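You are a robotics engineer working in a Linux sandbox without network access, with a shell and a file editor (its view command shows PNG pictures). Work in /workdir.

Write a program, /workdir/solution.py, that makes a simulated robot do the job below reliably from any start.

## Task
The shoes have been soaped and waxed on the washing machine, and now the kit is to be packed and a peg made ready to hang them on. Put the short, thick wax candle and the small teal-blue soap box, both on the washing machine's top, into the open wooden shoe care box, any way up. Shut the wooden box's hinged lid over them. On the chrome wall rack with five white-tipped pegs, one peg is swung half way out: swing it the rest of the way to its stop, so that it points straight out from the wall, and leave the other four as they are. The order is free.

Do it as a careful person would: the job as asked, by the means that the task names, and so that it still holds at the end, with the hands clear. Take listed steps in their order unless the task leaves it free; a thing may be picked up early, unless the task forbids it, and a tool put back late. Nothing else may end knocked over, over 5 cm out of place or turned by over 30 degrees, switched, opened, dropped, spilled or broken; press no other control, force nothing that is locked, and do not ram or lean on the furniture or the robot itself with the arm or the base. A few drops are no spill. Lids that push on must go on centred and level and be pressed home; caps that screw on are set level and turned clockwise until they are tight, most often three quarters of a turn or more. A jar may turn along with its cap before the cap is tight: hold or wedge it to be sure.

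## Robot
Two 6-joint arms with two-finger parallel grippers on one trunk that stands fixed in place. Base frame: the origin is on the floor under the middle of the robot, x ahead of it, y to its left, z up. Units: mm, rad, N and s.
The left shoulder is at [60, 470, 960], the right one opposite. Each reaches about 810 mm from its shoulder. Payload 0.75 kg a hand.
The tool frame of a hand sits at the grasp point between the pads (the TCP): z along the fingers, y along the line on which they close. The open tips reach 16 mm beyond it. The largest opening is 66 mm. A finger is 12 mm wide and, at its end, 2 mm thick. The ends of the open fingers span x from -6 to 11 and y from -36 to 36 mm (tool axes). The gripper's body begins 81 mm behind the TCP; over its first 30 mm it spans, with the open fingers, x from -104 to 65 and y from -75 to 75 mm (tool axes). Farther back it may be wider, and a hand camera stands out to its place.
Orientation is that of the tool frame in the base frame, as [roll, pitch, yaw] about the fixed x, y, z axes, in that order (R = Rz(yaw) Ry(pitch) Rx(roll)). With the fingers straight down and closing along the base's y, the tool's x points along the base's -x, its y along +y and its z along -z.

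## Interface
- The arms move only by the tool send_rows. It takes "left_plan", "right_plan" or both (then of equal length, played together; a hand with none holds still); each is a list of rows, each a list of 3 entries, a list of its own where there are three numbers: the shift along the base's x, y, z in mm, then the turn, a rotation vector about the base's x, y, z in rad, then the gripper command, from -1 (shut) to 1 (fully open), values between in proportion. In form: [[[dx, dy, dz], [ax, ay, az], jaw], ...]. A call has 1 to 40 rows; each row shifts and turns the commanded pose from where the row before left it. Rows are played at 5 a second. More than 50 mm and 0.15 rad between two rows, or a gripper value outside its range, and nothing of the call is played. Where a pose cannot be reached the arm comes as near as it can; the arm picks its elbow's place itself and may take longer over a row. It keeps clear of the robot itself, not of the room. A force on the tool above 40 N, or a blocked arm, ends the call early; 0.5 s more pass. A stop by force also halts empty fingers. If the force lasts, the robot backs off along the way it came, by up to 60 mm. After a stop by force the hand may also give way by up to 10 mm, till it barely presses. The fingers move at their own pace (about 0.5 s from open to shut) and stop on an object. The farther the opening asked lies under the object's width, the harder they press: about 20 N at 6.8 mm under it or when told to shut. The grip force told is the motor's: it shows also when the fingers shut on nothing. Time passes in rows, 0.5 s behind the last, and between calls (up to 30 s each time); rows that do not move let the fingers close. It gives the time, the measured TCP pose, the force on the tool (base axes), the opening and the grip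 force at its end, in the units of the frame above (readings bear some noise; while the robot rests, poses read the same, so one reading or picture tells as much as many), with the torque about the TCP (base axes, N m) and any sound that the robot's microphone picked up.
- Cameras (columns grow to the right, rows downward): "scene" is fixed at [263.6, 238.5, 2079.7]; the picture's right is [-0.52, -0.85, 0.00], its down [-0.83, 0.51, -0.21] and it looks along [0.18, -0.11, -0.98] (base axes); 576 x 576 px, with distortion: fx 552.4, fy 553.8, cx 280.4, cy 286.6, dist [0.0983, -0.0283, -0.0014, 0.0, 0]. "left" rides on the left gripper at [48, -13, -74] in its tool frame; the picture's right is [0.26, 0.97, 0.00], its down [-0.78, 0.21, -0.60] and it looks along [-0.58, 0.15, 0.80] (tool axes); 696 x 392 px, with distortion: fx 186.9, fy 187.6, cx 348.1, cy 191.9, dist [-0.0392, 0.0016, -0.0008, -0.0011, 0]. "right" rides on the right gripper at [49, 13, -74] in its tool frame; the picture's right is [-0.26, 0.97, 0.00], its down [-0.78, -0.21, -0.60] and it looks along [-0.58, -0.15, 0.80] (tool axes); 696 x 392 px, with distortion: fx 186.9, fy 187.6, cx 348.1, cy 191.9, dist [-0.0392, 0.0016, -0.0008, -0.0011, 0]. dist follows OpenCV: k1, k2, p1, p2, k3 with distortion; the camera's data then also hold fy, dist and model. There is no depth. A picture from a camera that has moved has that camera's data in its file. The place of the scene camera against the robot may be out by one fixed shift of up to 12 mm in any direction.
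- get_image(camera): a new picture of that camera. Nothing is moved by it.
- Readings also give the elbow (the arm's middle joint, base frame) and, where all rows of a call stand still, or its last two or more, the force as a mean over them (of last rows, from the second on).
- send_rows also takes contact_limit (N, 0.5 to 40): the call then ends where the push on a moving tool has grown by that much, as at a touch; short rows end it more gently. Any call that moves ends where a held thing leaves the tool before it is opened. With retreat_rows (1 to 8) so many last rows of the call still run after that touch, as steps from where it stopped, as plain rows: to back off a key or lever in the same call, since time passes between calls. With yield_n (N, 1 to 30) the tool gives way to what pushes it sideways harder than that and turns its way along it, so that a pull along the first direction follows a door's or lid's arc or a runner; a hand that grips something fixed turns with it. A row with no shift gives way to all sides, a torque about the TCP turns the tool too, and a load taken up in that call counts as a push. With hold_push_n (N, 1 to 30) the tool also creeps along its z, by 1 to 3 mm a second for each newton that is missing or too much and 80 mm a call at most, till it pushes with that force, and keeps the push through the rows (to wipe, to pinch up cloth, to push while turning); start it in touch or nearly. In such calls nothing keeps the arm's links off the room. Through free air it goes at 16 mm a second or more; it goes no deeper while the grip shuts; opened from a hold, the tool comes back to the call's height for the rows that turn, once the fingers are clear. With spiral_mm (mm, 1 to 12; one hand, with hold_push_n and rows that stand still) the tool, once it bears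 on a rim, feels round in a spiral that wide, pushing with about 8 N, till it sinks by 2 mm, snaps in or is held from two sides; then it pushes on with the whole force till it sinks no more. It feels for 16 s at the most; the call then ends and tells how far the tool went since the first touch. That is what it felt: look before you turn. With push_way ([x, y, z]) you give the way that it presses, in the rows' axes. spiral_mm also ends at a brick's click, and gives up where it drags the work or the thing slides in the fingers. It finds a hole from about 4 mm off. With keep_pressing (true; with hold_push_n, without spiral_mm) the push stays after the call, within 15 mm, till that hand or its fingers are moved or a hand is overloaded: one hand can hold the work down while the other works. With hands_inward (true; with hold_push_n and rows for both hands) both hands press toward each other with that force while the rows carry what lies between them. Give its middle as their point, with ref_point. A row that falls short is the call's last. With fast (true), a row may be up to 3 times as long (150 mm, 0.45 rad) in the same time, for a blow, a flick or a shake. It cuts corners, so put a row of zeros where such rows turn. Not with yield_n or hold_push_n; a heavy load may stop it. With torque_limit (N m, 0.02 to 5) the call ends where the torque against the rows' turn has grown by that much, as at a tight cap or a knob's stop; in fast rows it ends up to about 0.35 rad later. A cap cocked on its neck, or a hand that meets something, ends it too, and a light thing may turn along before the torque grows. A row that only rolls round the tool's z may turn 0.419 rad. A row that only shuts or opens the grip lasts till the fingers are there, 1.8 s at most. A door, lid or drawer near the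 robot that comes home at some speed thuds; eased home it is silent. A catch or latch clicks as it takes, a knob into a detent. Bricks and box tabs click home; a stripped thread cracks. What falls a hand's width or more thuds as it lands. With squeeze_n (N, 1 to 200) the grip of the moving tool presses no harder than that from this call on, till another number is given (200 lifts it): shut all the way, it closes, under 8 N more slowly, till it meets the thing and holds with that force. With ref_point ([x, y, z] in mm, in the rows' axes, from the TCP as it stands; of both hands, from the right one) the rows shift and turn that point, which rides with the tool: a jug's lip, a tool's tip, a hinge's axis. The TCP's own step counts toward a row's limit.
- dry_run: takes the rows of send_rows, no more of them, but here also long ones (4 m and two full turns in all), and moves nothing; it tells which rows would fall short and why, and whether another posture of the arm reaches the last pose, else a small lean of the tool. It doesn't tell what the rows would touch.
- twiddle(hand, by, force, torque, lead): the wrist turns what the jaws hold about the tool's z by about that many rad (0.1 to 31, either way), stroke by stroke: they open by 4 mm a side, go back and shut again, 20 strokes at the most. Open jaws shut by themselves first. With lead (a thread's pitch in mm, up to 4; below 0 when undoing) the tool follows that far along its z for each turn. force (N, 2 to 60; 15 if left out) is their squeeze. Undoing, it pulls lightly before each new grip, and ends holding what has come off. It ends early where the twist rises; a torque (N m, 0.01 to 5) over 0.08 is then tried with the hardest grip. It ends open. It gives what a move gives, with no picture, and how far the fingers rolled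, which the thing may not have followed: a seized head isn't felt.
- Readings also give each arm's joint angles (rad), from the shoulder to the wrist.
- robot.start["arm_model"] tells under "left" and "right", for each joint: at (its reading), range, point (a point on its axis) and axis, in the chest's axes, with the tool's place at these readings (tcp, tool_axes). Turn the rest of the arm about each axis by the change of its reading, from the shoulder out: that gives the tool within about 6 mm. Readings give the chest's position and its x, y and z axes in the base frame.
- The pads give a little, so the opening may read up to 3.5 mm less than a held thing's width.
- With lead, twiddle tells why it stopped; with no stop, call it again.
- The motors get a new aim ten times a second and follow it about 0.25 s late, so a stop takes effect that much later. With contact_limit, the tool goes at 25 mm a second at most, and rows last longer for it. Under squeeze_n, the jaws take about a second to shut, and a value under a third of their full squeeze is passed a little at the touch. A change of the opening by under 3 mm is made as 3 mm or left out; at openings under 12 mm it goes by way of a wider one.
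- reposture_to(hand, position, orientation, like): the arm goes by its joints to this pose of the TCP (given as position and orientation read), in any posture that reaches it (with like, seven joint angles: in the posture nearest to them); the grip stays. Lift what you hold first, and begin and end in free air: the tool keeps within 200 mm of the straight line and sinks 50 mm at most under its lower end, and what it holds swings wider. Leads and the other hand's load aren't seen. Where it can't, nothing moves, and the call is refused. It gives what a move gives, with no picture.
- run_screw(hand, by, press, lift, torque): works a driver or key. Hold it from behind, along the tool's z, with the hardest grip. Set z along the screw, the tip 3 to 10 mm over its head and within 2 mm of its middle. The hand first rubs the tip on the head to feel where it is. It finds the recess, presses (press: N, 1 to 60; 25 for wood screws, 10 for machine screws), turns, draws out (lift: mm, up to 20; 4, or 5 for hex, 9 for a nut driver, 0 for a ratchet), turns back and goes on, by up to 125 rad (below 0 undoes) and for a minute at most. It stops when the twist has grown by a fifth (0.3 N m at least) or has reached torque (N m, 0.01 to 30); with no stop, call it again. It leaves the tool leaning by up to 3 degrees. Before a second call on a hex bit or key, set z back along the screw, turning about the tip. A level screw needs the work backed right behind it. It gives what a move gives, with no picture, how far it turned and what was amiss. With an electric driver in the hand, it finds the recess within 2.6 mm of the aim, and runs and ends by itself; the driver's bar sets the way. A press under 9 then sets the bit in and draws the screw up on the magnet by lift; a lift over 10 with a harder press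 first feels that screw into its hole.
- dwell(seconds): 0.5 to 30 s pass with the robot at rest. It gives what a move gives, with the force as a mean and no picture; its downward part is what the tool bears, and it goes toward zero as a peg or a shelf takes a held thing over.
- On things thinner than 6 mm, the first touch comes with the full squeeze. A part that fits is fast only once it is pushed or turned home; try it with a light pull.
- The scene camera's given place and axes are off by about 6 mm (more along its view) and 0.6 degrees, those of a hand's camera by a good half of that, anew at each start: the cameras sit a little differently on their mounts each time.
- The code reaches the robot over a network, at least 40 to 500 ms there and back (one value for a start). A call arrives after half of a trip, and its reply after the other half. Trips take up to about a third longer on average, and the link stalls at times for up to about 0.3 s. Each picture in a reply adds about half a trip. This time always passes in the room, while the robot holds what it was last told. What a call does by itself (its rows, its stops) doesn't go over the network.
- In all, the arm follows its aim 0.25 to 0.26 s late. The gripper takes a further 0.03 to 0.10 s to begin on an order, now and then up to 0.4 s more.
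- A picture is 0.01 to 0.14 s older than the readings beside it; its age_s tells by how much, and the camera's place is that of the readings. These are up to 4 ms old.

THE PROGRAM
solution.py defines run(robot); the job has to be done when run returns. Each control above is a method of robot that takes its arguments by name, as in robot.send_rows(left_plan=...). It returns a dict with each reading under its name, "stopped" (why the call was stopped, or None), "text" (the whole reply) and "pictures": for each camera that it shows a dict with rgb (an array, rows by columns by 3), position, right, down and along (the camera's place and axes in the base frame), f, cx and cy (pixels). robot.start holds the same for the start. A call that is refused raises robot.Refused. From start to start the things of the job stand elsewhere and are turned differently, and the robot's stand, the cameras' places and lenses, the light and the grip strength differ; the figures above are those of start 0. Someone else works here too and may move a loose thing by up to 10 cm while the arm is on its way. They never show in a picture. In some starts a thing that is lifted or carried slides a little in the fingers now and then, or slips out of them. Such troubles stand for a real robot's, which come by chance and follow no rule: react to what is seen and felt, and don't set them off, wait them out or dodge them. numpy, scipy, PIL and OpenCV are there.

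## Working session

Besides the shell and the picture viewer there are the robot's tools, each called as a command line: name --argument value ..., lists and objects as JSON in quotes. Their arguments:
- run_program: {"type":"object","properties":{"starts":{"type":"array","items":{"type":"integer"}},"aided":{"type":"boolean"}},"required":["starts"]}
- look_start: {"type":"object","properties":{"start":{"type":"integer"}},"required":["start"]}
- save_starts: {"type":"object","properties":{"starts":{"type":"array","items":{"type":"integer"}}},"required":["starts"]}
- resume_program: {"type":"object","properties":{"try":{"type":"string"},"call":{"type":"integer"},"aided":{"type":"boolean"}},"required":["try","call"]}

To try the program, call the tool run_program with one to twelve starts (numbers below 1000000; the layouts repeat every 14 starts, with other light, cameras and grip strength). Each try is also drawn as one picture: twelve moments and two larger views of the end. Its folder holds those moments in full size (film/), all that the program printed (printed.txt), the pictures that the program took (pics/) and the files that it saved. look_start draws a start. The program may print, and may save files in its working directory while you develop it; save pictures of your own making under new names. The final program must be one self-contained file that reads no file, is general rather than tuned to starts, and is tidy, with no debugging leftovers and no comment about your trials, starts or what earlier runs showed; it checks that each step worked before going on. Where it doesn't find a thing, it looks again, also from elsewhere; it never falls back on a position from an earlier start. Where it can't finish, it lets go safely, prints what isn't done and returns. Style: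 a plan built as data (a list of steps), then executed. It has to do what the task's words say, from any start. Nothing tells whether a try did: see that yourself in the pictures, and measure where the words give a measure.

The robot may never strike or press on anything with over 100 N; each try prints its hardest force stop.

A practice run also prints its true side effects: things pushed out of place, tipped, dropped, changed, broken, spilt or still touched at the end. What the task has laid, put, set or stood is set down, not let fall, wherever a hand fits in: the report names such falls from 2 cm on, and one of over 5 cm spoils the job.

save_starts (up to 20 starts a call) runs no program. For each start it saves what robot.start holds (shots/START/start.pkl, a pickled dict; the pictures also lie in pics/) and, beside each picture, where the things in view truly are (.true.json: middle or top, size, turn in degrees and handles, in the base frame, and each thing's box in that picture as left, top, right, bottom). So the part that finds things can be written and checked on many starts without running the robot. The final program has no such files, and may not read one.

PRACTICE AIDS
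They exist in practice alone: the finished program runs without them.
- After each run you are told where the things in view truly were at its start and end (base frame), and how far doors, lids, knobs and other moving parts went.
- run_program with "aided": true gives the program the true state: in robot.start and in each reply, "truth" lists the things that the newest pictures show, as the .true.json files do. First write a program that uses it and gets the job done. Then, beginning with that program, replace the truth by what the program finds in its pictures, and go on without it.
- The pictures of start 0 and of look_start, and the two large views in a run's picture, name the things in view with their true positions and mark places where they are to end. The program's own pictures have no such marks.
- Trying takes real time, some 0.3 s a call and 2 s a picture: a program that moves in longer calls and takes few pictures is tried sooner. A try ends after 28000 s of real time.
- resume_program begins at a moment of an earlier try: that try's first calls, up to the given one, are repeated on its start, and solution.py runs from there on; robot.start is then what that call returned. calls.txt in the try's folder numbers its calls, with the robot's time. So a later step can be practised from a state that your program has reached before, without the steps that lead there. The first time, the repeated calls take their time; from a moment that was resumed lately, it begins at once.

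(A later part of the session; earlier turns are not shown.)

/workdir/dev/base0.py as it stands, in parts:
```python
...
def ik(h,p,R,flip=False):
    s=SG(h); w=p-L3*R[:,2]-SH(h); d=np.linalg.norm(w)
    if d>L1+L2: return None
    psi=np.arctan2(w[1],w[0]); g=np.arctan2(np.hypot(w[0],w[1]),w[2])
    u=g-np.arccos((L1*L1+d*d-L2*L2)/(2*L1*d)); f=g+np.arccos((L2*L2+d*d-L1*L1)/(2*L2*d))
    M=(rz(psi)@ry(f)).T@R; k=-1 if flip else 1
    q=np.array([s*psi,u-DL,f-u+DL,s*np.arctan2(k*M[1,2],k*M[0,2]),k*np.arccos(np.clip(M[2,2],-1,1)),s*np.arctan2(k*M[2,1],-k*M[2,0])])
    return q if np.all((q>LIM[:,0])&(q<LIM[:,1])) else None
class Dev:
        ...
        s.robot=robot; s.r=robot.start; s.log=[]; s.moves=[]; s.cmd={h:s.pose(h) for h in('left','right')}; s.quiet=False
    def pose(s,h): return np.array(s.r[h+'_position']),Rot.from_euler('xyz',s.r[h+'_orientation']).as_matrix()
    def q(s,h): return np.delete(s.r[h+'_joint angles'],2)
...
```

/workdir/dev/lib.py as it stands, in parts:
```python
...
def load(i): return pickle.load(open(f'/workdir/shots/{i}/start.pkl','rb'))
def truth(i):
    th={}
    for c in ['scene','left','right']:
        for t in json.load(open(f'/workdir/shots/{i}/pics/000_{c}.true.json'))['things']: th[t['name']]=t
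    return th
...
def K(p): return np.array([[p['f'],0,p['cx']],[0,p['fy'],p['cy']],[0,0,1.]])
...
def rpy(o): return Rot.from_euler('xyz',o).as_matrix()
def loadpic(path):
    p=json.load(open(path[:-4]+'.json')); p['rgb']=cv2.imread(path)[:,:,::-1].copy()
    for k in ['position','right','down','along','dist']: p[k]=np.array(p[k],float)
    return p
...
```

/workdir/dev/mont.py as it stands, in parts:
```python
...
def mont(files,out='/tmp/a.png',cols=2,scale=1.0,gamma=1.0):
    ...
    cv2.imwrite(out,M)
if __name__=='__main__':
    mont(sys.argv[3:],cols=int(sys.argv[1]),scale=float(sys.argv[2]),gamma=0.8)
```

run_program --starts '[12]' --aided true

```text
start 12: the program ran to its end; ended at 82 s after 99 calls; force stops 0; side effects: none; picture: runs/004_start12/film.png
truly, at the start (base frame, mm): pillar candle middle [302.0, 402.0, 875.0], turned 97.0 degrees; shoe care box middle [397.0, 226.0, 910.0], turned -165.0 degrees; laundry soap box middle [392.0, 388.0, 880.0], turned 164.0 degrees; shoe care box lid middle [421.0, 134.0, 1046.0], turned to 100.0 degrees (shut 0.0, open 100.0); second towel arm middle [704.0, 56.0, 1165.0], turned to 45.0 degrees (shut 0.0, open 95.0); floor rag middle [420.0, 549.0, 862.0], its own corners [[423.0, 576.0, 853.0], [490.0, 458.0, 853.0], [287.0, 563.0, 855.0], [466.0, 669.0, 856.0]], 55% lying open; water heater knob middle [630.0, -310.0, 1230.0], turned to 0.0 degrees (shut 0.0, open 130.0); washing machine program dial middle [256.0, 435.0, 776.0], turned to 0.0 degrees (shut 0.0, open 315.0); washing machine soap drawer middle [347.0, 616.0, 770.0], slid to 0.0 (shut 0.0, open 200.0); washing powder bag middle [664.0, 580.0, 955.0], turned -90.0 degrees
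truly, at the end (base frame, mm): pillar candle middle [302.0, 402.0, 875.0], turned 97.0 degrees; shoe care box middle [397.0, 226.0, 910.0], turned -165.0 degrees; laundry soap box middle [392.0, 388.0, 880.0], turned 164.0 degrees; shoe care box lid middle [397.0, 226.0, 978.0], turned to 2.6 degrees (shut 0.0, open 100.0); second towel arm middle [704.0, 56.0, 1165.0], turned to 45.0 degrees (shut 0.0, open 95.0); floor rag middle [420.0, 549.0, 862.0], its own corners [[423.0, 576.0, 853.0], [490.0, 458.0, 853.0], [287.0, 563.0, 855.0], [466.0, 669.0, 856.0]], 55% lying open; washing machine program dial middle [256.0, 435.0, 776.0], turned to 0.0 degrees (shut 0.0, open 315.0); washing powder bag middle [664.0, 580.0, 955.0], turned -90.0 degrees; washing machine soap drawer middle [347.0, 616.0, 770.0], slid to 0.0 (shut 0.0, open 200.0); spark button middle [640.0, -440.0, 1230.0], slid to -0.0 (shut 0.0, open 3.0); washing machine start button middle [264.0, 175.0, 760.0], slid to -0.0 (shut 0.0, open 2.0); water heater knob middle [630.0, -310.0, 1230.0], turned to 0.0 degrees (shut 0.0, open 130.0); washing powder cup middle [754.0, 420.0, 880.0], turned -90.0 degrees
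truly, parts that move: shoe care box lid turns from 0 (shut) to 100 (open) degrees: 100 at the start, 2.6 to 100 on the way, 2.6 at the end; second towel arm turns from 0 (shut) to 95 (open) degrees: 45 at the start, 45 to 45 on the way, 45 at the end; water heater knob turns from 0 (shut) to 130 (open) degrees: 0 at the start, 0 to 0 on the way, 0 at the end; washing machine program dial turns from 0 (shut) to 315 (open) degrees: 0 at the start, 0 to 0 on the way, 0 at the end; washing machine soap drawer slides from 0 (shut) to 200 (open) mm: 0 at the start, 0 to 0 on the way, 0 at the end; washing machine start button slides from 0 (shut) to 2 (open) mm: -0 at the start, -0 to -0 on the way, -0 at the end; lowest towel arm turns from 0 (shut) to 95 (open) degrees: 0 at the start, 0 to 0 on the way, 0 at the end; middle towel arm turns from 0 (shut) to 95 (open) degrees: 0 at the start, 0 to 0 on the way, 0 at the end
left t 58.8 n 5 tgt [ 366.  110. 1183.] err [-1.6  3.9 -4. ] [1.3 0.  0.1] F [-8.4, 10.9, -8.9] w 0.0 []
left t 60.0 n 3 tgt [ 381.   55. 1158.] err [-0.8  1.4 -4.9] [1.1 0.3 0.2] F [-8.7, 13.1, -8.1] w 0.0 []
left t 61.0 n 2 tgt [ 379.   63. 1114.] err [  1.   -7.  -19.3] [ 1.9  1.  -0.1] F [10.1, -15.0, 5.6] w 0.0 []
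left t 62.3 n 3 tgt [ 373.   83. 1111.] err [  0.7  -5.9 -12.9] [1.3 0.7 0.1] F [7.5, -14.6, 7.7] w 0.0 []
100 90.0
left t 64.4 n 7 tgt [ 360.  133. 1121.] err [  1.8  -5.8 -12.8] [1.  0.5 0.2] F [9.1, -12.3, 5.2] w 0.0 []
80 76.8
left t 66.5 n 7 tgt [ 347.  183. 1113.] err [  3.4  -3.2 -10.1] [0.8 0.4 0. ] F [9.9, -11.8, 5.0] w 0.0 []
60 61.6
left t 68.2 n 5 tgt [ 337.  217. 1096.] err [ 2.8 -4.  -7.6] [ 0.9  0.6 -0.1] F [9.1, -9.5, 5.4] w 0.0 []
45 47.7
left t 69.7 n 4 tgt [ 332.  237. 1079.] err [ 3.  -4.2 -6.9] [ 0.7  0.3 -0.1] F [10.1, -9.4, 4.6] w 0.0 []
35 35.9
left t 71.2 n 4 tgt [ 328.  254. 1060.] err [ 2.6 -3.5 -6.1] [ 0.6  0.5 -0.1] F [9.6, -8.6, 4.2] w 0.0 []
25 24.8
left t 72.6 n 4 tgt [ 324.  267. 1037.] err [ 1.9 -2.9 -0.5] [ 0.2 -0.3 -0. ] F [3.3, -3.4, 3.5] w 0.0 []
15 16.2
left t 73.9 n 3 tgt [ 322.  274. 1020.] err [-0.8 -1.9  2.4] [ 0.1 -0.6 -0.1] F [0.5, -1.8, 6.0] w 0.0 []
8 10.2
left t 75.0 n 2 tgt [ 321.  278. 1008.] err [ 0.2 -0.2  3.7] [-0.1 -0.6 -0. ] F [0.1, -1.8, 7.1] w 0.0 []
3 5.7
left t 75.9 n 1 tgt [ 321.  279. 1000.] err [-0.   0.3  3.3] [-0.2 -0.7 -0.1] F [0.7, 0.0, 3.7] w 0.0 []
0 2.7
left t 77.2 n 3 tgt [ 321.  279. 1090.] err [-0.2 -0.  -8.4] [ 1.   0.7 -0.1] F [-1.4, 2.0, -6.7] w 0.0 []
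2.6
left t 80.2 n 11 tgt [ 400.  380. 1100.] err [-1.6 -1.9 -3.1] [-0.4  0.5  0.4] F [-12.4, 2.8, -7.9] w 65.5 []
left t 81.5 n 3 tgt [ 400.  380. 1020.] err [ 1.4  0.4 -6.5] [ 0.   1.7 -0.5] F [13.8, -1.9, 1.9] w 65.5 []
```

```bash
cd /workdir/dev; cat > lag.py <<'EOF'
from base0 import *
import sys
np.set_printoptions(precision=1,suppress=True,linewidth=200)
log,moves=pickle.load(open(sys.argv[1],'rb'))
prev=None
for h,poses,r in moves[:44]:
    qs=[ik(h,*p) for p in poses]
    qm=np.delete(r[h+'_joint angles'],2)
    if prev is not None:
        before=qs[-2] if len(qs)>1 else prev[0]
        print('dcmd',1000*(qs[-1]-prev[0]),'dmeas',1000*(qm-prev[1]),'lag',1000*(qs[-1]-qm))
    prev=qs[-1],qm
EOF
python3 lag.py ../runs/004_start12/log.pkl | sed 's/\. / /g; s/  */ /g' | head -30
```

```text
dcmd [-10.8 -11.7 4.4 2.4 8.7 -10.1] dmeas [ -3 1 8 3 0 -16.] lag [-8.4 -2.5 -2.6 4.2 5.2 -8.9]
dcmd [ -1 5.3 -16.2 -0.2 10.9 0.6] dmeas [-4 -1 0 0 9 -4.] lag [ -5.4 3.8 -18.9 4 7.1 -4.4]
dcmd [-101 -21.3 2.3 266.8 144.2 -806.2] dmeas [-106 0 -7 278 150 -806.] lag [ -0.4 -17.5 -9.5 -7.2 1.4 -4.6]
dcmd [ 4.8 -15.5 14.8 -0.6 -1.3 4.8] dmeas [ -2 -14 6 2 1 -5.] lag [ 6.5 -19 -0.7 -9.8 -0.9 5.2]
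dcmd [-27.2 -4.4 -15.9 2 29.4 -17.1] dmeas [-23 -7 -2 1 28 -14.] lag [ 2.2 -16.4 -14.6 -8.8 0.5 2 ]
dcmd [ 83.1 215.3 -300.2 -85 -138.3 -107.5] dmeas [ 75 200 -300 -78 -131 -107.] lag [ 10.4 -1.1 -14.8 -15.9 -6.8 1.5]
dcmd [-36.2 -4.8 27.9 13.6 -10.3 -43 ] dmeas [-31 4 5 9 -10 -45.] lag [ 5.2 -9.8 8.1 -11.3 -7.1 3.6]
dcmd [-35.3 -5.6 -6.4 9.9 23.1 -30 ] dmeas [-35 0 2 8 17 -30.] lag [ 4.9 -15.4 -0.3 -9.4 -1 3.5]
dcmd [ 375.3 -307.4 276.9 -370.3 159.9 53.7] dmeas [ 370 -311 274 -363 163 44.] lag [ 10.2 -11.8 2.6 -16.8 -4.1 13.2]
dcmd [ 7 -14.1 30.9 -1.3 -16.6 7.4] dmeas [ 7 -10 31 -5 -11 7.] lag [ 10.2 -15.9 2.5 -13.1 -9.7 13.7]
dcmd [-1.4 -2.4 1.3 0.3 1.1 -1.4] dmeas [ 0 -4 5 0 -1 2.] lag [ 8.8 -14.2 -1.3 -12.8 -7.7 10.3]
dcmd [-123.6 -81.7 -9.1 34.2 -129.2 916.4] dmeas [-114 -82 -1 26 -140 916.] lag [ -0.8 -14 -9.4 -4.6 3.1 10.7]
dcmd [-20.8 -16.7 34.2 8.4 -17.2 -21.2] dmeas [-19 -17 26 7 -14 -7.] lag [ -2.6 -13.7 -1.2 -3.2 -0.1 -3.5]
dcmd [ -4.2 13.8 15.1 1.8 -28.8 -4.8] dmeas [ -2 -2 17 2 -28 -3.] lag [-4.9 2.1 -3.1 -3.4 -0.9 -5.4]
dcmd [ 182.8 506.6 -584.7 46.2 645.5 86.7] dmeas [ 177 501 -577 44 637 82.] lag [ 0.9 7.7 -10.8 -1.2 7.6 -0.7]
dcmd [-0.8 -7.5 -6.1 0.2 13.6 0.1] dmeas [ 2 3 -7 0 17 1.] lag [ -1.9 -2.8 -10 -0.9 4.2 -1.6]
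dcmd [ 6.1 -28.5 10.3 1.6 17.8 7.7] dmeas [ 1 -7 -2 0 20 4.] lag [ 3.1 -24.2 2.3 0.6 2 2.1]
dcmd [ -123.4 35.2 27.6 -95.7 -443.7 -1126.4] dmeas [ -118 11 26 -82 -426 -1122.] lag [ -2.2 0 3.9 -13 -15.7 -2.3]
dcmd [ 7.9 -31.4 48.4 -1.7 -16.7 8.3] dmeas [ 0 2 44 -2 -19 -4.] lag [ 5.7 -33.4 8.2 -12.8 -13.4 10 ]
dcmd [ -6.3 9.3 21.5 1.3 -31 -5.3] dmeas [ -2 0 22 0 -30 0.] lag [ 1.4 -24.1 7.8 -11.5 -14.4 4.7]
dcmd [ -56 239.9 -472.7 296.8 473.9 230.6] dmeas [ -56 214 -450 291 459 234.] lag [ 1.4 1.8 -14.9 -5.6 0.5 1.2]
dcmd [-13.6 11 -22.1 1.1 14 -10 ] dmeas [-14 16 -35 4 21 -3.] lag [ 1.8 -3.2 -2 -8.5 -6.5 -5.8]
dcmd [ 3.9 11.5 -40.5 3.5 27 12.2] dmeas [ -2 12 -38 3 24 5.] lag [ 7.7 -3.7 -4.5 -8 -3.5 1.4]
dcmd [ 61.4 -500.7 836 -234.3 -352.2 745.8] dmeas [ 51 -482 823 -234 -354 729.] lag [ 18.1 -22.5 8.5 -8.3 -1.7 18.3]
dcmd [ -1.8 18.1 -31.7 0 13.6 -1.3] dmeas [ 2 -1 -12 -1 4 4.] lag [ 14.2 -3.3 -11.2 -7.3 7.9 12.9]
dcmd [-13 20 -3 -0.2 -16.5 -13.6] dmeas [-6 12 -3 0 -7 -5.] lag [ 7.2 4.7 -11.2 -7.4 -1.6 4.3]
dcmd [ -111.7 296.3 -262.6 275.4 -198.3 -1014.4] dmeas [ -106 302 -262 270 -194 -1011.] lag [ 1.5 -1 -11.8 -2 -5.9 0.9]
dcmd [ -2.1 17.8 -24.2 0.1 6.7 -0 ] dmeas [ -5 21 -24 7 3 -5.] lag [ 4.4 -4.2 -12 -8.9 -2.2 5.9]
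dcmd [ -5.7 -16.9 43.4 1.8 -23.4 -13.6] dmeas [ -6 0 27 4 -17 -14.] lag [ 4.8 -21.1 4.4 -11.1 -8.7 6.2]
dcmd [ -43 -103.3 -122.5 -123.8 370.1 399.6] dmeas [ -41 -91 -113 -126 359 394.] lag [ 2.8 -33.3 -5.2 -8.9 2.5 11.9]
```

```bash
cd /workdir/dev; cat > fit0.py <<'EOF'
import numpy as np, cv2
from scipy.spatial import ConvexHull
from scipy.spatial.transform import Rotation as Rot
from scipy.ndimage import map_coordinates, gaussian_filter1d
def turn(v): return cv2.Rodrigues(np.asarray(v,float))[0]
def rz(a): return turn([0,0,a])
def rx(a): return turn([a,0,0])
class Shape:
    def __init__(s,pts,spacing=8):
        s.points=pts=np.array(pts,float); h=ConvexHull(pts)
        s.planes=np.unique(h.equations.round(5),axis=0)
        S=[];T=[];A=[];B=[]
        for f,(tri,nb) in enumerate(zip(h.simplices,h.neighbors)):
            for k,g in enumerate(nb):
                if g>f and h.equations[f,:3]@h.equations[g,:3]<0.9999:
                    a,b=pts[np.delete(tri,k)]; L=np.linalg.norm(b-a); n=max(1,int(round(L/spacing)))
                    for t in (np.arange(n)+.5)/n: S.append(a+t*(b-a));T.append((b-a)/L);A.append(h.equations[f,:3]);B.append(h.equations[g,:3])
        s.samples,s.tangents,s.na,s.nb=map(np.array,(S,T,A,B))
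    def hit(s,o,d):
        num=-(s.planes[:,:3]@o+s.planes[:,3]); den=d@s.planes[:,:3].T
        t=num/np.where(abs(den)<1e-9,1e-9,den)
        tin=np.where(den<0,t,-np.inf).max(1); tout=np.where(den>=0,t,np.inf).min(1)
        return np.where((tin<tout)&(tout>0),np.maximum(tin,0),np.inf)
def block(lo,hi): return [[x,y,z] for x in(lo[0],hi[0]) for y in(lo[1],hi[1]) for z in(lo[2],hi[2])]
def cyl(r,z0,z1,n=24): return [[r*np.cos(a),r*np.sin(a),z] for a in np.arange(n)*2*np.pi/n for z in(z0,z1)]
class View:
    def __init__(s,pic):
        s.rgb=pic['rgb']; s.pos=np.array(pic['position'],float)
        u,_,v=np.linalg.svd(np.array([pic['right'],pic['down'],pic['along']],float).T); s.rot=u@v
        s.K=np.array([[pic['f'],0,pic['cx']],[0,pic.get('fy',pic['f']),pic['cy']],[0,0,1.]]); s.dist=np.array(pic['dist'],float)
        im=cv2.GaussianBlur(s.rgb.astype(np.float32),(0,0),0.8)+6
        s.im=im; L=np.log(im); warm=L[...,0]-L[...,2]; green=L[...,1]-(L[...,0]+L[...,2])/2; s.lum=im.mean(2)
        pale=(abs(warm)<0.3)&(s.lum>np.percentile(s.lum,70))
        s.warm=warm-np.median(warm[pale]); s.green=green-np.median(green[pale]); s.white=np.median(s.lum[pale])
    def project(s,X,pos,rot):
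        c=(X-pos)@rot; z=np.maximum(c[:,2],1e-3); x=c[:,0]/z; y=c[:,1]/z; r=x*x+y*y; k1,k2,p1,p2,k3=s.dist
        f=1+r*(k1+r*(k2+r*k3))
        uv=np.c_[s.K[0,0]*(x*f+2*p1*x*y+p2*(r+2*x*x))+s.K[0,2],s.K[1,1]*(y*f+p1*(r+2*y*y)+2*p2*x*y)+s.K[1,2]]
        uv[(r>7)|(c[:,2]<5)]=-1e3
        return uv
    def rays(s,uv,rot):
        n=cv2.undistortPointsIter(np.asarray(uv,float).reshape(-1,1,2),s.K,s.dist,None,None,(3,30,1e-8))[:,0]
        d=np.c_[n,np.ones(len(n))]@rot.T; return d/np.linalg.norm(d,axis=1)[:,None]
EOF
python3 -c "
from lib import *; from fit0 import *; from mont import mont
ims=[]
for f in ['../runs/003_start9/pics/004_left.png','../runs/002_start5/pics/011_left.png','../shots/10/pics/000_scene.png','../shots/8/pics/000_scene.png']:
    v=View(loadpic(f)); a=np.clip(128+v.warm*200,0,255).astype(np.uint8); ims.append(cv2.applyColorMap(a,cv2.COLORMAP_TURBO)[:392] if 'left' in f else cv2.applyColorMap(a,cv2.COLORMAP_TURBO)[150:542])
mont(ims)
# colour statistics at true places in the scene pictures
for i in range(20):
    v=View(load(i)['pictures']['scene']); th=truth(i); out=[]
    for n,dz in [('pillar candle',[8,8,25]),('laundry soap box',[0,0,30]),('shoe care box',[0,0,-50])]:
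        uv=v.project(np.array([th[n]['centre']])+dz,v.pos,v.rot)[0].round().astype(int)
        out+=[round(float(np.median(m[uv[1]-2:uv[1]+3,uv[0]-2:uv[0]+3])),2) for m in (v.warm,v.green,v.lum/v.white)]+['|']
    uv=v.project(np.array([[640,330,850.]]),v.pos,v.rot)[0].round().astype(int)
    out+=[round(float(np.median(m[uv[1]-2:uv[1]+3,uv[0]-2:uv[0]+3])),2) for m in (v.warm,v.green,v.lum/v.white)]
    print(i,*out,int(v.white))
"
```

```text
0 0.15 0.02 1.23 | -0.73 0.08 0.7 | 0.8 0.05 0.53 | 0.07 0.0 0.84 134
1 -0.0 -0.0 1.15 | -0.8 0.07 0.81 | 0.62 0.02 0.65 | -0.01 0.0 1.06 133
2 0.19 0.03 1.09 | -0.77 0.07 0.71 | 0.74 0.04 0.57 | 0.04 0.0 0.94 142
3 0.1 0.02 0.71 | -0.72 0.07 0.65 | 0.68 0.02 0.66 | 0.03 0.0 1.0 140
4 0.11 0.02 1.48 | -0.73 0.07 0.95 | 0.78 0.04 0.58 | 0.06 0.01 1.04 157
5 0.06 0.0 1.1 | -0.76 0.07 0.78 | 0.7 0.03 0.67 | 0.03 -0.0 1.05 123
6 0.12 0.01 0.7 | -0.74 0.07 0.69 | 0.77 0.04 0.56 | 0.05 -0.0 0.95 140
7 0.07 0.0 1.04 | -0.75 0.07 0.8 | 0.68 0.02 0.62 | 0.05 0.0 1.01 144
8 0.07 0.0 0.93 | -0.47 0.04 0.64 | 0.84 0.05 0.52 | 0.68 0.04 0.67 134
9 0.15 0.02 1.28 | -0.76 0.07 0.82 | 0.76 0.04 0.6 | 0.05 0.0 1.03 136
10 0.13 0.02 1.24 | -0.76 0.07 0.74 | 0.71 0.03 0.63 | 0.05 0.0 0.99 149
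11 0.08 -0.01 1.02 | -0.18 0.01 0.59 | 0.72 0.01 0.65 | 0.05 -0.0 0.91 129
12 0.1 0.01 1.21 | -0.76 0.07 0.82 | 0.73 0.04 0.58 | 0.01 0.0 0.91 133
13 0.19 0.02 0.93 | -0.72 0.08 0.7 | 0.8 0.04 0.57 | 0.06 -0.0 1.01 130
14 0.12 0.01 1.04 | -0.72 0.06 0.8 | 0.76 0.03 0.62 | 0.06 0.0 0.95 149
15 0.16 0.02 1.24 | -0.78 0.08 0.77 | 0.76 0.04 0.6 | 0.07 -0.01 1.0 155
16 0.09 0.01 0.97 | -0.78 0.08 0.74 | 0.71 0.03 0.58 | 0.06 0.0 0.99 135
17 0.15 0.01 1.43 | 0.56 0.02 0.7 | 0.76 0.03 0.62 | 0.08 0.0 1.02 141
18 0.14 0.02 1.31 | -0.77 0.08 0.87 | 0.75 0.04 0.57 | 0.03 -0.0 1.01 151
19 0.18 0.02 1.1 | -0.74 0.07 0.72 | 0.75 0.03 0.61 | 0.06 -0.0 1.01 140
```

View /tmp/a.png

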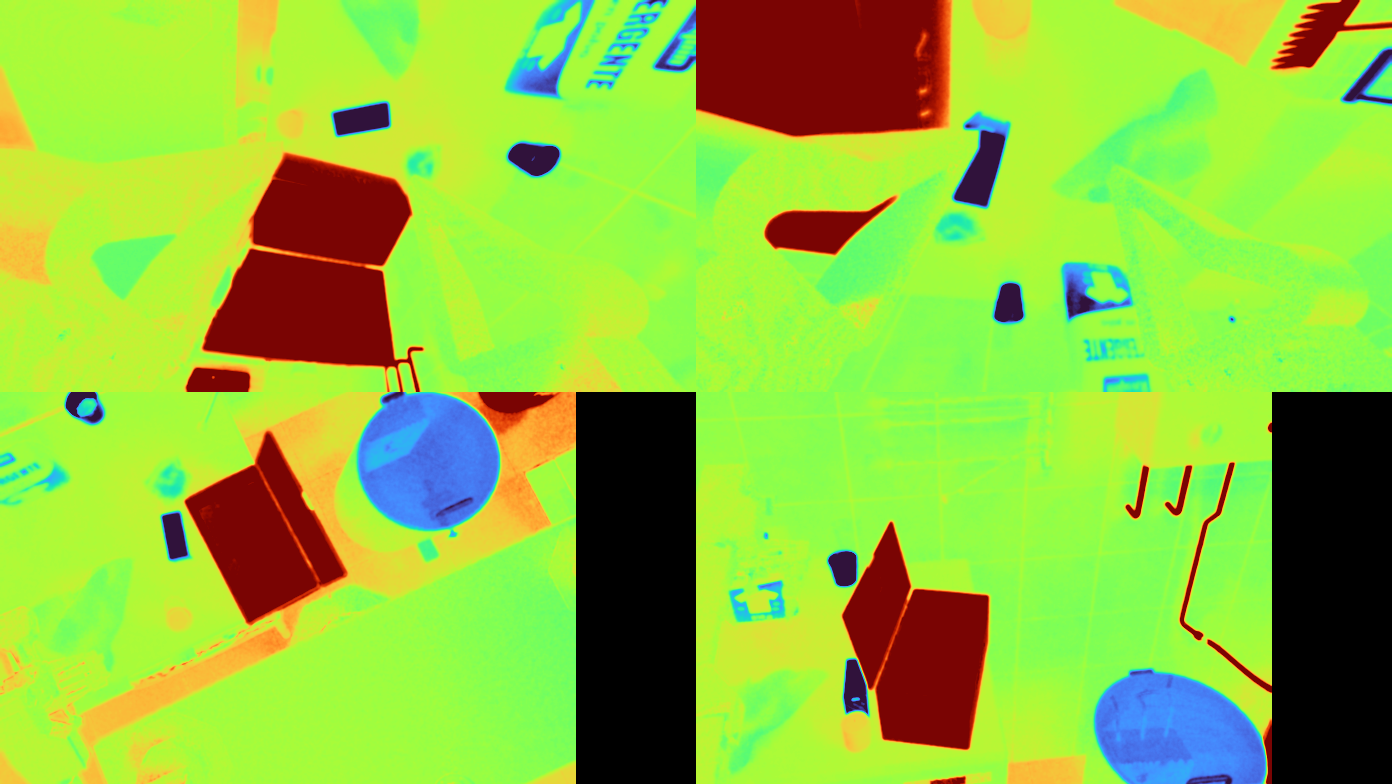

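```bash
cd /workdir/dev; cat > fit1.py <<'EOF'
from fit0 import *
from lib import loadpic, truth, load, rpy
import pickle
def finger(side,half,grow=0):
    P=[]
    for z,x0,x1,y0,y1 in [(16,-2,9,0,2.5),(-45,-17,27,3,27),(-81,-24,27,3,28)]:
        P+=[[x,side*(half+y),z+(grow if z>0 else 0)] for x in(x0-grow,x1+grow) for y in(y0-grow,y1+grow)]
    return P
def cmap(v,kind):
    if kind=='wood': return np.clip((v.warm-0.25)/0.35,0,1)
    if kind=='soap': return np.clip((-v.warm-0.1)/0.4,0,1)
    if kind=='wax': return np.clip(v.warm/0.2,-.3,1.2)*np.clip(v.lum/v.white,0,1.5)*(v.warm<0.4)
def cast(bodies,o,d):
    return np.array([s.hit((o-p)@R,d@R) for k,s,p,R in bodies])
def edges(v,bodies,pos,rot,reach):
    out=[]; kinds=np.array([b[0] for b in bodies]+['none'])
    for i,(kind,sh,p,R) in enumerate(bodies):
        if kind=='hand': continue
        eye=(pos-p)@R-sh.samples
        idx=np.flatnonzero(((eye*sh.na).sum(1)>0)!=((eye*sh.nb).sum(1)>0))
        X=sh.samples[idx]@R.T+p; uv=v.project(X,pos,rot); t=v.project(X+sh.tangents[idx]@R.T*.5,pos,rot)-uv
        n=np.c_[t[:,1],-t[:,0]]/(np.linalg.norm(t,axis=1)[:,None]+1e-9)
        n*=np.sign(((v.project(X+(sh.na[idx]+sh.nb[idx])@R.T*.5,pos,rot)-uv)*n).sum(1))[:,None]
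        h,w=v.lum.shape; ok=(uv[:,0]>4)&(uv[:,0]<w-5)&(uv[:,1]>4)&(uv[:,1]<h-5)
        idx,X,uv,n=idx[ok],X[ok],uv[ok],n[ok]
        if not len(idx): continue
        D=cast(bodies,pos,v.rays(uv+3*n,rot)); first=np.where(np.isfinite(D.min(0)),D.argmin(0),-1)
        Din=cast(bodies,pos,v.rays(uv-1*n,rot)); dist=np.linalg.norm(X-pos,axis=1)
        ok=(kinds[first]!=kind)&(D.min(0)>dist-5)&(kinds[Din.argmin(0)]==kind)&np.isfinite(Din.min(0))
        idx,uv,n=idx[ok],uv[ok],n[ok]
        if not len(idx): continue
        s=np.arange(-reach-4,reach+4.01,.5); L=uv[:,None]+n[:,None]*s[None,:,None]; co=[L[...,1],L[...,0]]
        g=-gaussian_filter1d(map_coordinates(cmap(v,kind),co,order=1,mode='nearest'),2,order=1,axis=1)*2
        g*=(abs(s)<=reach)*(1-0.3*(s/reach)**2)
        k=g.argmax(1); rows=np.arange(len(k)); good=g[rows,k]>0.05
        col=np.stack([map_coordinates(v.im[...,c],co,order=1,mode='nearest') for c in range(3)],-1)
        diff=col[rows,np.clip(k-6,0,len(s)-1)]-col[rows,np.clip(k+6,0,len(s)-1)]
        f=-gaussian_filter1d((col*diff[:,None]).sum(2),1.5,order=1,axis=1); f=np.maximum(f,0)**3*(abs(s[None]-s[k][:,None])<=2.5)
        off=(f*s).sum(1)/(f.sum(1)+1e-9)
        out.append((i,idx[good],(uv+n*off[:,None])[good],n[good]))
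    return out
def resid(v,bodies,pos,rot,E):
    return np.concatenate([((v.project(bodies[i][1].samples[idx]@bodies[i][3].T+bodies[i][2],pos,rot)-uv)*n).sum(1) for i,idx,uv,n in E])
def fit(v,model,x0,sig,reaches=(30,20,12,8,5,4,3,3)):
    x=x0.copy()
    for reach in reaches:
        E=edges(v,*model(x),reach)
        for it in range(3):
            r=resid(v,*model(x),E); J=np.array([(resid(v,*model(x+np.eye(len(x))[k]*sig[k]*.01),E)-r)/(sig[k]*.01) for k in range(len(x))]).T
            c=max(reach/4,.8); w=1/(1+(r/c)**2)/(2*c)**2
            H=J.T@(J*w[:,None])+np.diag(sig**-2.); x=x-np.linalg.solve(H,J.T@(w*r)+(x-x0)/sig**2)
    return x,np.linalg.inv(H),E,resid(v,*model(x),E)
def show(v,bodies,pos,rot,E,sc=1):
    im=cv2.resize(v.rgb[:,:,::-1],None,fx=sc,fy=sc,interpolation=cv2.INTER_CUBIC)
    for i,idx,uv,n in E:
        for q in (v.project(bodies[i][1].samples[idx]@bodies[i][3].T+bodies[i][2],pos,rot)+.5)*sc-.5: cv2.circle(im,tuple((q*4).astype(int)),4,(0,255,0),-1,cv2.LINE_AA,2)
        for q in (uv+.5)*sc-.5: cv2.circle(im,tuple((q*4).astype(int)),2,(0,0,255),-1,cv2.LINE_AA,2)
    return im
BOX=Shape(block([-130,-75,0],[130,75,120])); LID=Shape(block([-130,-153,0],[130,-2,10])); SOAP=Shape(block([-45,-20,-30],[45,20,30]),6); CANDLE=Shape(cyl(22,-25,25),6)
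def things(th,lidshape=LID,boxshape=BOX):
    b=th['shoe care box']; B=rz(np.radians(b['yaw'])); c=np.array(b['centre'])-[0,0,60]
    ax=th['shoe care box lid']['axis']; 
    return [('wood',boxshape,c,B),('wood',lidshape,c+B@[0,77,120],B@rx(-np.radians(th['shoe care box lid']['now']))),
      ('soap',SOAP,np.array(th['laundry soap box']['centre']),rz(np.radians(th['laundry soap box']['yaw']))),('wax',CANDLE,np.array(th['pillar candle']['centre']),np.eye(3))]
def handfit(pic,r,h,th):
    v=View(pic); p=np.array(r[h+'_position']); R=rpy(r[h+'_orientation']); F=[Shape(finger(s,r[h+'_width']/2,4),1e3) for s in(-1,1)]
    T=things(th)
    def model(x):
        W=turn(x[3:]); return T+[('hand',f,p+x[:3],W@R) for f in F],p+x[:3]+W@(v.pos-p),W@v.rot
    x,C,E,res=fit(v,model,np.zeros(6),np.array([10,10,10,.07,.07,.07]))
    return v,model,x,C,E,res
if __name__=='__main__':
    from mont import mont
    np.set_printoptions(precision=1,suppress=True,linewidth=200)
    log,moves=pickle.load(open('../runs/004_start12/log.pkl','rb')); th=truth(12); ims=[]
    for c,pr,r in log[1:21]:
        v,model,x,C,E,res=handfit(pr['pictures'][c],r,c,th); sd=np.sqrt(np.diag(C))
        print(np.delete(r['left_joint angles'],2).round(2),x[:3],np.degrees(x[3:]),'sd',sd[:3],np.degrees(sd[3:]),len(res),np.median(abs(res)).round(2))
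        ims.append(show(v,*model(x),E))
    mont([ims[k] for k in(1,3,5,8,16,17)])
EOF
python3 fit1.py
```

```text
[ 0.  -0.3  1.6  0.   1.9  0. ] [7.9 3.  9.2] [5.  1.6 2.5] sd [3.8 3.3 3.6] [0.7 0.7 0.4] 121 0.44
[ 0.1 -0.2  1.8  0.1  1.3 -0.3] [-3.   2.3  8.9] [ 5.2 -0.5  2.5] sd [3.2 1.2 1.9] [0.4 0.8 0.4] 92 0.33
[-0.  -0.2  1.8  0.4  1.4 -1.2] [3.1 1.6 0.2] [4.8 1.9 1.9] sd [1.2 0.7 1.1] [0.3 0.3 0.2] 185 0.34
[ 0.  -0.   1.5  0.3  1.3 -1.3] [ 6.5 -1.3 -0.4] [3.8 1.4 1.9] sd [1.1 1.2 1.6] [0.4 0.2 0.2] 132 0.37
[ 0.3 -0.3  1.8 -0.   1.5 -1.3] [ 8.9 -0.9  4.1] [ 4.4 -0.6  2.4] sd [1.3 1.3 1.6] [0.4 0.3 0.2] 186 0.46
[ 0.2 -0.4  1.8  0.   1.4 -0.4] [1.3 4.3 1.5] [ 3.2 -0.8  3.1] sd [3.7 2.1 2.1] [0.5 0.9 0.3] 133 0.39
[ 0.4  0.1  1.3  0.1  1.9 -0.3] [ 7.   5.4 -1.4] [ 4.1 -0.8  2.5] sd [1.4 1.2 0.9] [0.3 0.4 0.2] 218 0.46
[ 0.3  0.1  1.3 -0.   1.6 -1.5] [ 3.7 -9.5  8. ] [ 5.6 -2.3  2.8] sd [1.6 1.6 1.1] [0.4 0.4 0.3] 168 0.67
[ 0.2  0.3  0.9  0.3  2.  -1.2] [ 4.9 -4.6 -1.3] [ 4.9 -0.4  3.3] sd [1.9 2.3 1.2] [0.5 0.4 0.2] 160 0.4
[ 0.2 -0.2  1.7  0.   1.7 -0.5] [2.2 5.8 1.8] [ 4.3 -0.8  2.6] sd [1.7 1.3 1.6] [0.4 0.4 0.2] 189 0.31
[ 0.1  0.1  1.4  0.3  1.5 -1.5] [ 5.8 -3.3 -0.8] [4.6 0.6 1.8] sd [0.8 0.9 1.4] [0.4 0.2 0.2] 142 0.32
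[ 0.1  0.1  1.3  0.2  1.8 -1.1] [ 7.2 -0.  -0.4] [4.7 0.7 2.4] sd [1.5 1.3 1.4] [0.4 0.3 0.2] 181 0.36
[ 0.2  0.1  1.1 -0.2  1.7 -0.5] [ 4.1 -2.9  9.4] [ 4.9 -1.4  3.4] sd [6.1 2.8 4.2] [0.6 1.4 0.5] 66 0.13
[ 0.1  0.   1.5  0.2  1.6 -0.6] [7.3 2.9 1.8] [5.3 1.7 1.8] sd [2.  1.3 1.5] [0.4 0.6 0.2] 166 0.72
[ 0.3 -0.2  1.7 -0.1  1.6 -0.1] [7.9 2.6 3.3] [4.9 0.  2.8] sd [3.9 2.  1.9] [0.6 1.  0.3] 110 0.44
[ 0.5  0.1  1.1 -0.   1.9  0.8] [3.2 1.5 0.3] [ 3.8 -1.3  3.6] sd [3.7 1.8 0.5] [0.4 0.8 0.3] 119 0.23
[ 0.6  0.2  1.  -0.   1.9  2.1] [-3.2 -3.1 -1.7] [ 3.6 -2.3  3.3] sd [3.4 1.5 0.7] [0.3 0.8 0.2] 129 0.31
[ 0.6  0.2  1.4 -0.   1.6  2.2] [ 1.3 -0.5 -1.5] [ 3.6 -1.7  2.2] sd [2.7 1.3 0.3] [0.3 0.9 0.3] 77 0.09
[ 0.6 -0.1  1.4 -0.   1.5  0.1] [ 6.   2.3 -0.5] [ 2.2 -1.6  3.3] sd [1.5 1.9 0.5] [0.3 0.3 0.3] 101 0.16
[ 0.9 -0.   1.4 -0.   1.1  0.8] [ 5.3 -3.3 -2.2] [ 1.8 -1.1  2.6] sd [4.4 1.5 1.7] [0.3 0.6 0.3] 70 0.25
```

View /tmp/a.png

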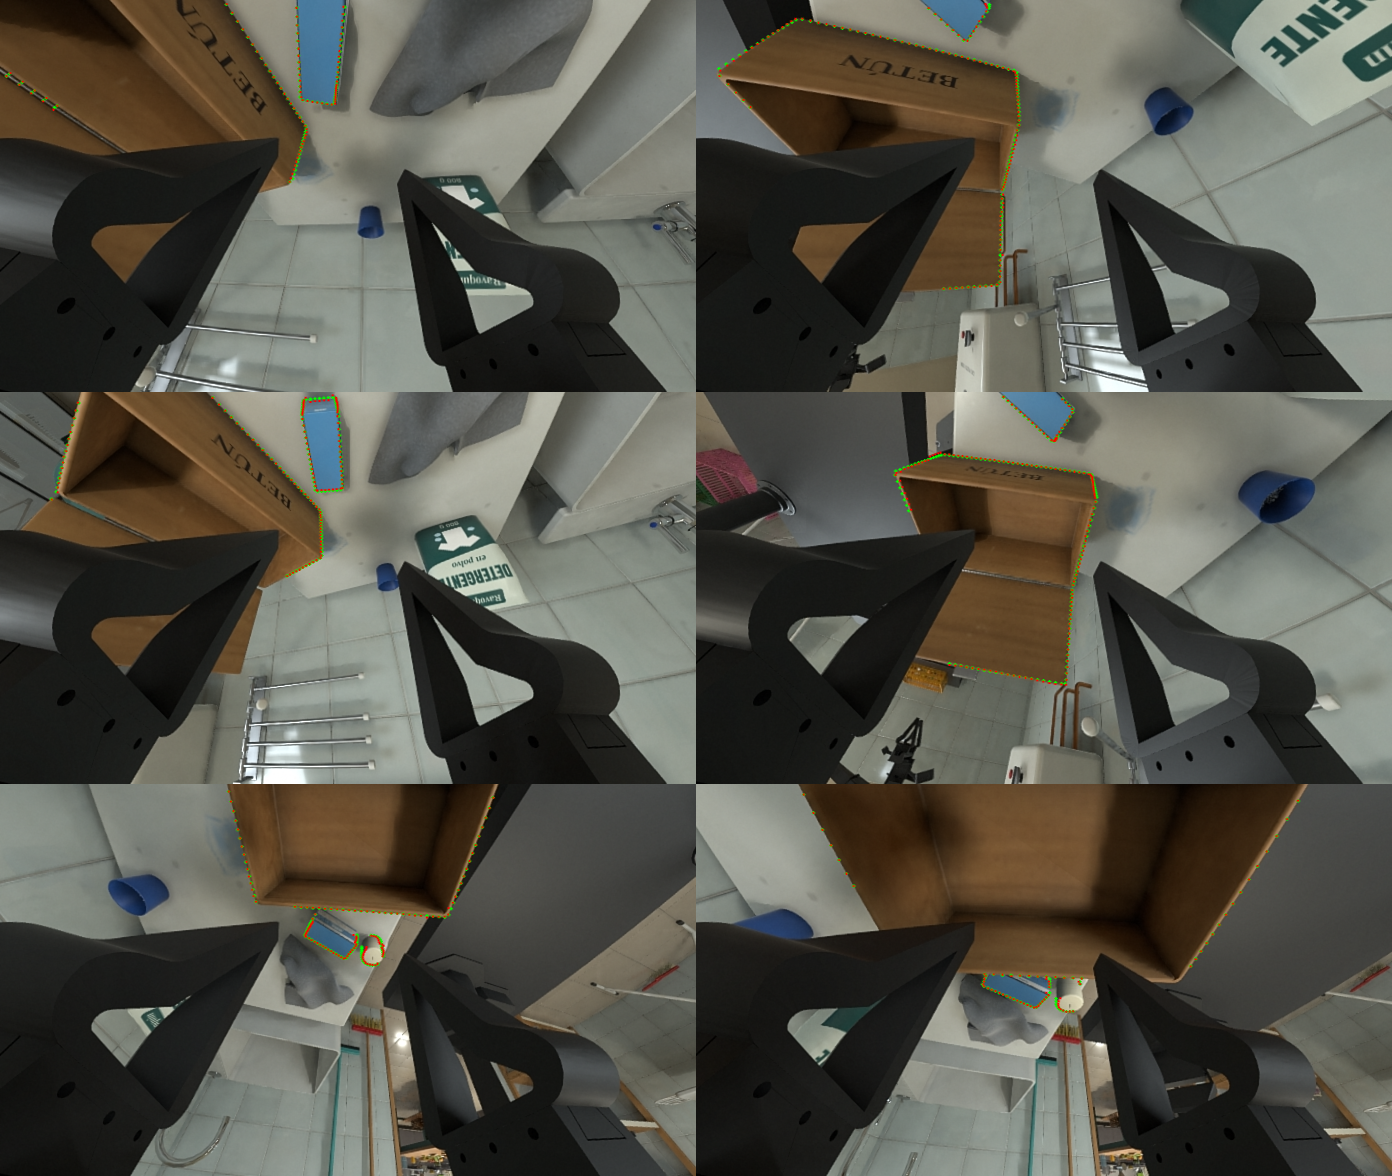

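```bash
cd /workdir/dev; cat > fing.py <<'EOF'
from fit1 import *
from scipy.optimize import least_squares
from scipy.sparse import lil_matrix
np.set_printoptions(precision=1,suppress=True,linewidth=200)
def chain(g,side):
    P=np.array([[g[4],g[5],-50],[g[0],g[2],16],[g[1],g[3],16],[g[6],g[7],-20]])*[1,side,1]
    S=[];T=[]
    for a,b,n in((P[0],P[1],22),(P[1],P[2],3),(P[2],P[3],14)):
        for t in (np.arange(n)+1)/(n+1): S.append(a+t*(b-a));T.append((b-a)/np.linalg.norm(b-a))
    return np.array(S),np.array(T),P.mean(0)
def fedges(v,g,pos,rot,reach):
    out=[]
    dark=np.clip((0.55-v.lum/v.white)/0.3,0,1)*np.clip((0.45-abs(v.warm))/0.2,0,1)
    for side in(-1,1):
        X,T,c=chain(g,side); uv=v.project(X,pos,rot); t=v.project(X+T*.5,pos,rot)-uv; n=np.c_[t[:,1],-t[:,0]]/np.linalg.norm(t,axis=1)[:,None]
        n*=np.sign(((uv-v.project(c[None],pos,rot))*n).sum(1))[:,None]
        s=np.arange(-reach-4,reach+4.01,.5); L=uv[:,None]+n[:,None]*s[None,:,None]; co=[L[...,1],L[...,0]]
        gg=-gaussian_filter1d(map_coordinates(dark,co,order=1,mode='nearest'),2,order=1,axis=1)*2
        gg*=(abs(s)<=reach)*(1-0.3*(s/reach)**2)
        k=gg.argmax(1); rows=np.arange(len(k)); good=gg[rows,k]>0.08
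        f=np.maximum(gaussian_filter1d(map_coordinates(v.lum,co,order=1,mode='nearest'),1.5,order=1,axis=1),0)**3*(abs(s[None]-s[k][:,None])<=2.5)
        off=(f*s).sum(1)/(f.sum(1)+1e-9); out.append((side,good,uv+n*off[:,None],n))
    return out
def fres(v,g,pos,rot,E): return np.concatenate([((v.project(chain(g,s)[0],pos,rot)-uv)*n).sum(1)[good] for s,good,uv,n in E])
if __name__=='__main__':
    D=[]
    for i in range(20):
        s=load(i)
        for h in('left','right'):
            v=View(s['pictures'][h]); R=rpy(s[h+'_orientation']); D.append((v,(v.pos-s[h+'_position'])@R,R.T@v.rot))
    g=np.array([-1,8,33.5,35,-17,39,13,52.]); X=np.zeros((len(D),6)); sig=np.array([3,3,3,.005,.005,.005])
    for reach in(16,10,6,4,3):
        E=[fedges(v,g,p+x[:3],turn(x[3:])@R,reach) for (v,p,R),x in zip(D,X)]
        def f(z):
            g=z[:8];X=z[8:].reshape(-1,6)*sig
            return np.concatenate([fres(v,g,p+x[:3],turn(x[3:])@R,e)/1.5 for (v,p,R),x,e in zip(D,X,E)]+[z[8:],[(g[2]-33.3)*5]])
        ns=[sum(e[1].sum() for e in ee) for ee in E]; S=lil_matrix((sum(ns)+X.size+1,8+X.size)); S[:,:8]=1; o=0
        for k,n in enumerate(ns): S[o:o+n,8+6*k:14+6*k]=1; o+=n
        for k in range(X.size): S[o+k,8+k]=1
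        r=least_squares(f,np.r_[g,(X/sig).ravel()],loss='soft_l1',f_scale=0.7,jac_sparsity=S,max_nfev=12); g=r.x[:8]; X=r.x[8:].reshape(-1,6)*sig
        print(reach,g,np.median(abs(r.fun))*1.5,X.mean(0),X.std(0))
    for k in range(0,40,2): print(k//2,X[k,:3],np.degrees(X[k,3:]),ns[k],X[k+1,:3],ns[k+1])
    from mont import mont
    ims=[]
    for k in(0,1,10,11):
        v,p,R=D[k]; im=v.rgb[:,:,::-1].copy()
        for s,good,uv,n in E[k]:
            for q in v.project(chain(g,s)[0],p+X[k,:3],turn(X[k,3:])@R): cv2.circle(im,tuple(q.round().astype(int)),1,(0,255,0),-1)
        ims.append(im)
    mont(ims)
EOF
time python3 fing.py
```

```text
16 [ -0.5   9.2  33.1  33.9 -21.5  38.3  15.7  52.1] 0.25955770412064644 [ 0.   0.3 -0.2 -0.  -0.   0. ] [3.2 2.3 4.3 0.  0.  0. ]
10 [ -0.3   9.4  33.2  33.7 -21.5  38.4  17.   48.8] 0.141849189723878 [ 0.3  0.4 -0.4  0.   0.   0. ] [3.2 2.1 3.7 0.  0.  0. ]
6 [ -0.3   9.4  33.2  33.7 -21.5  38.4  16.9  49.3] 0.1413579404003777 [ 0.3  0.4 -0.4  0.   0.   0. ] [3.2 2.1 3.7 0.  0.  0. ]
4 [ -0.3   9.4  33.2  33.7 -21.7  38.5  17.   48.8] 0.13358401355851726 [ 0.3  0.3 -0.4 -0.   0.   0. ] [3.2 2.1 3.6 0.  0.  0. ]
3 [ -0.3   9.5  33.2  33.6 -21.8  38.6  17.   48.9] 0.12811791165715633 [ 0.3  0.2 -0.4 -0.   0.   0. ] [3.2 2.1 3.6 0.  0.  0. ]
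0 [-0.6  2.1 -1. ] [ 0.  -0.  -0.1] 77 [-2.5  1.   2. ] 71
1 [-1.8 -1.1 -3.1] [-0.1 -0.1  0. ] 78 [ 3.  -1.8 -4.2] 76
2 [ 5.   4.  -2.8] [-0.1 -0.  -0. ] 78 [-0.5 -0.4 -1.5] 73
3 [-1.2  2.5 -1.9] [-0.1 -0.   0.1] 78 [-3.1  1.1  5. ] 73
4 [-0.6  0.1  2.5] [ 0.3 -0.1 -0.2] 77 [ 3.5  1.2 -3.4] 76
5 [-4.8 -0.6  3.3] [ 0.1 -0.  -0.3] 78 [-3.3 -3.4  3.7] 71
6 [ 6.4  1.  -4.9] [ 0.  -0.1 -0.2] 78 [-3.3  3.  -1.4] 76
7 [ 4.1  3.2 -4.9] [-0.   0.  -0.1] 78 [-4.  -3.9  6.7] 75
8 [-2.2 -1.   1.4] [0.1 0.  0.1] 75 [ 3.5  3.6 -7.2] 73
9 [-0.4  1.2  3.8] [-0.1  0.  -0. ] 78 [ 0.2  0.3 -2.2] 74
10 [-0.9  0.5  1. ] [-0.   0.  -0.1] 78 [ 3.3 -5.4  2.3] 75
11 [ 3.2  1.7 -6.2] [-0.  -0.1 -0.1] 78 [ 1.6 -2.8  3.9] 78
12 [0.7 3.1 0.2] [-0.   0.  -0.1] 73 [-0.9  2.4 -2.5] 76
13 [ 6.8 -0.8 -2.3] [ 0.1  0.  -0.1] 77 [ 4.3  1.8 -8.7] 73
14 [ 0.6  1.4 -3.7] [ 0.2  0.  -0.4] 77 [-1.5 -1.2  0.7] 71
15 [1.1 1.1 1.1] [-0.1 -0.  -0.1] 78 [-4.2  0.5  1.1] 76
16 [ 3.6 -0.9  1.4] [ 0.1  0.1 -0.1] 78 [-1.4 -2.8  4.3] 73
17 [ 2.2  0.7 -0.6] [ 0.  0. -0.] 78 [-6.  -3.   3.2] 72
18 [ 0.1  0.4 -2.3] [ 0.1  0.1 -0.2] 77 [-1.6 -1.1  1.3] 78
19 [-3.3  2.   4.7] [ 0.  -0.1 -0.2] 78 [ 5.8 -1.3 -4.9] 73
real	0m15.029s
user	0m14.643s
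sys	0m0.440s
```

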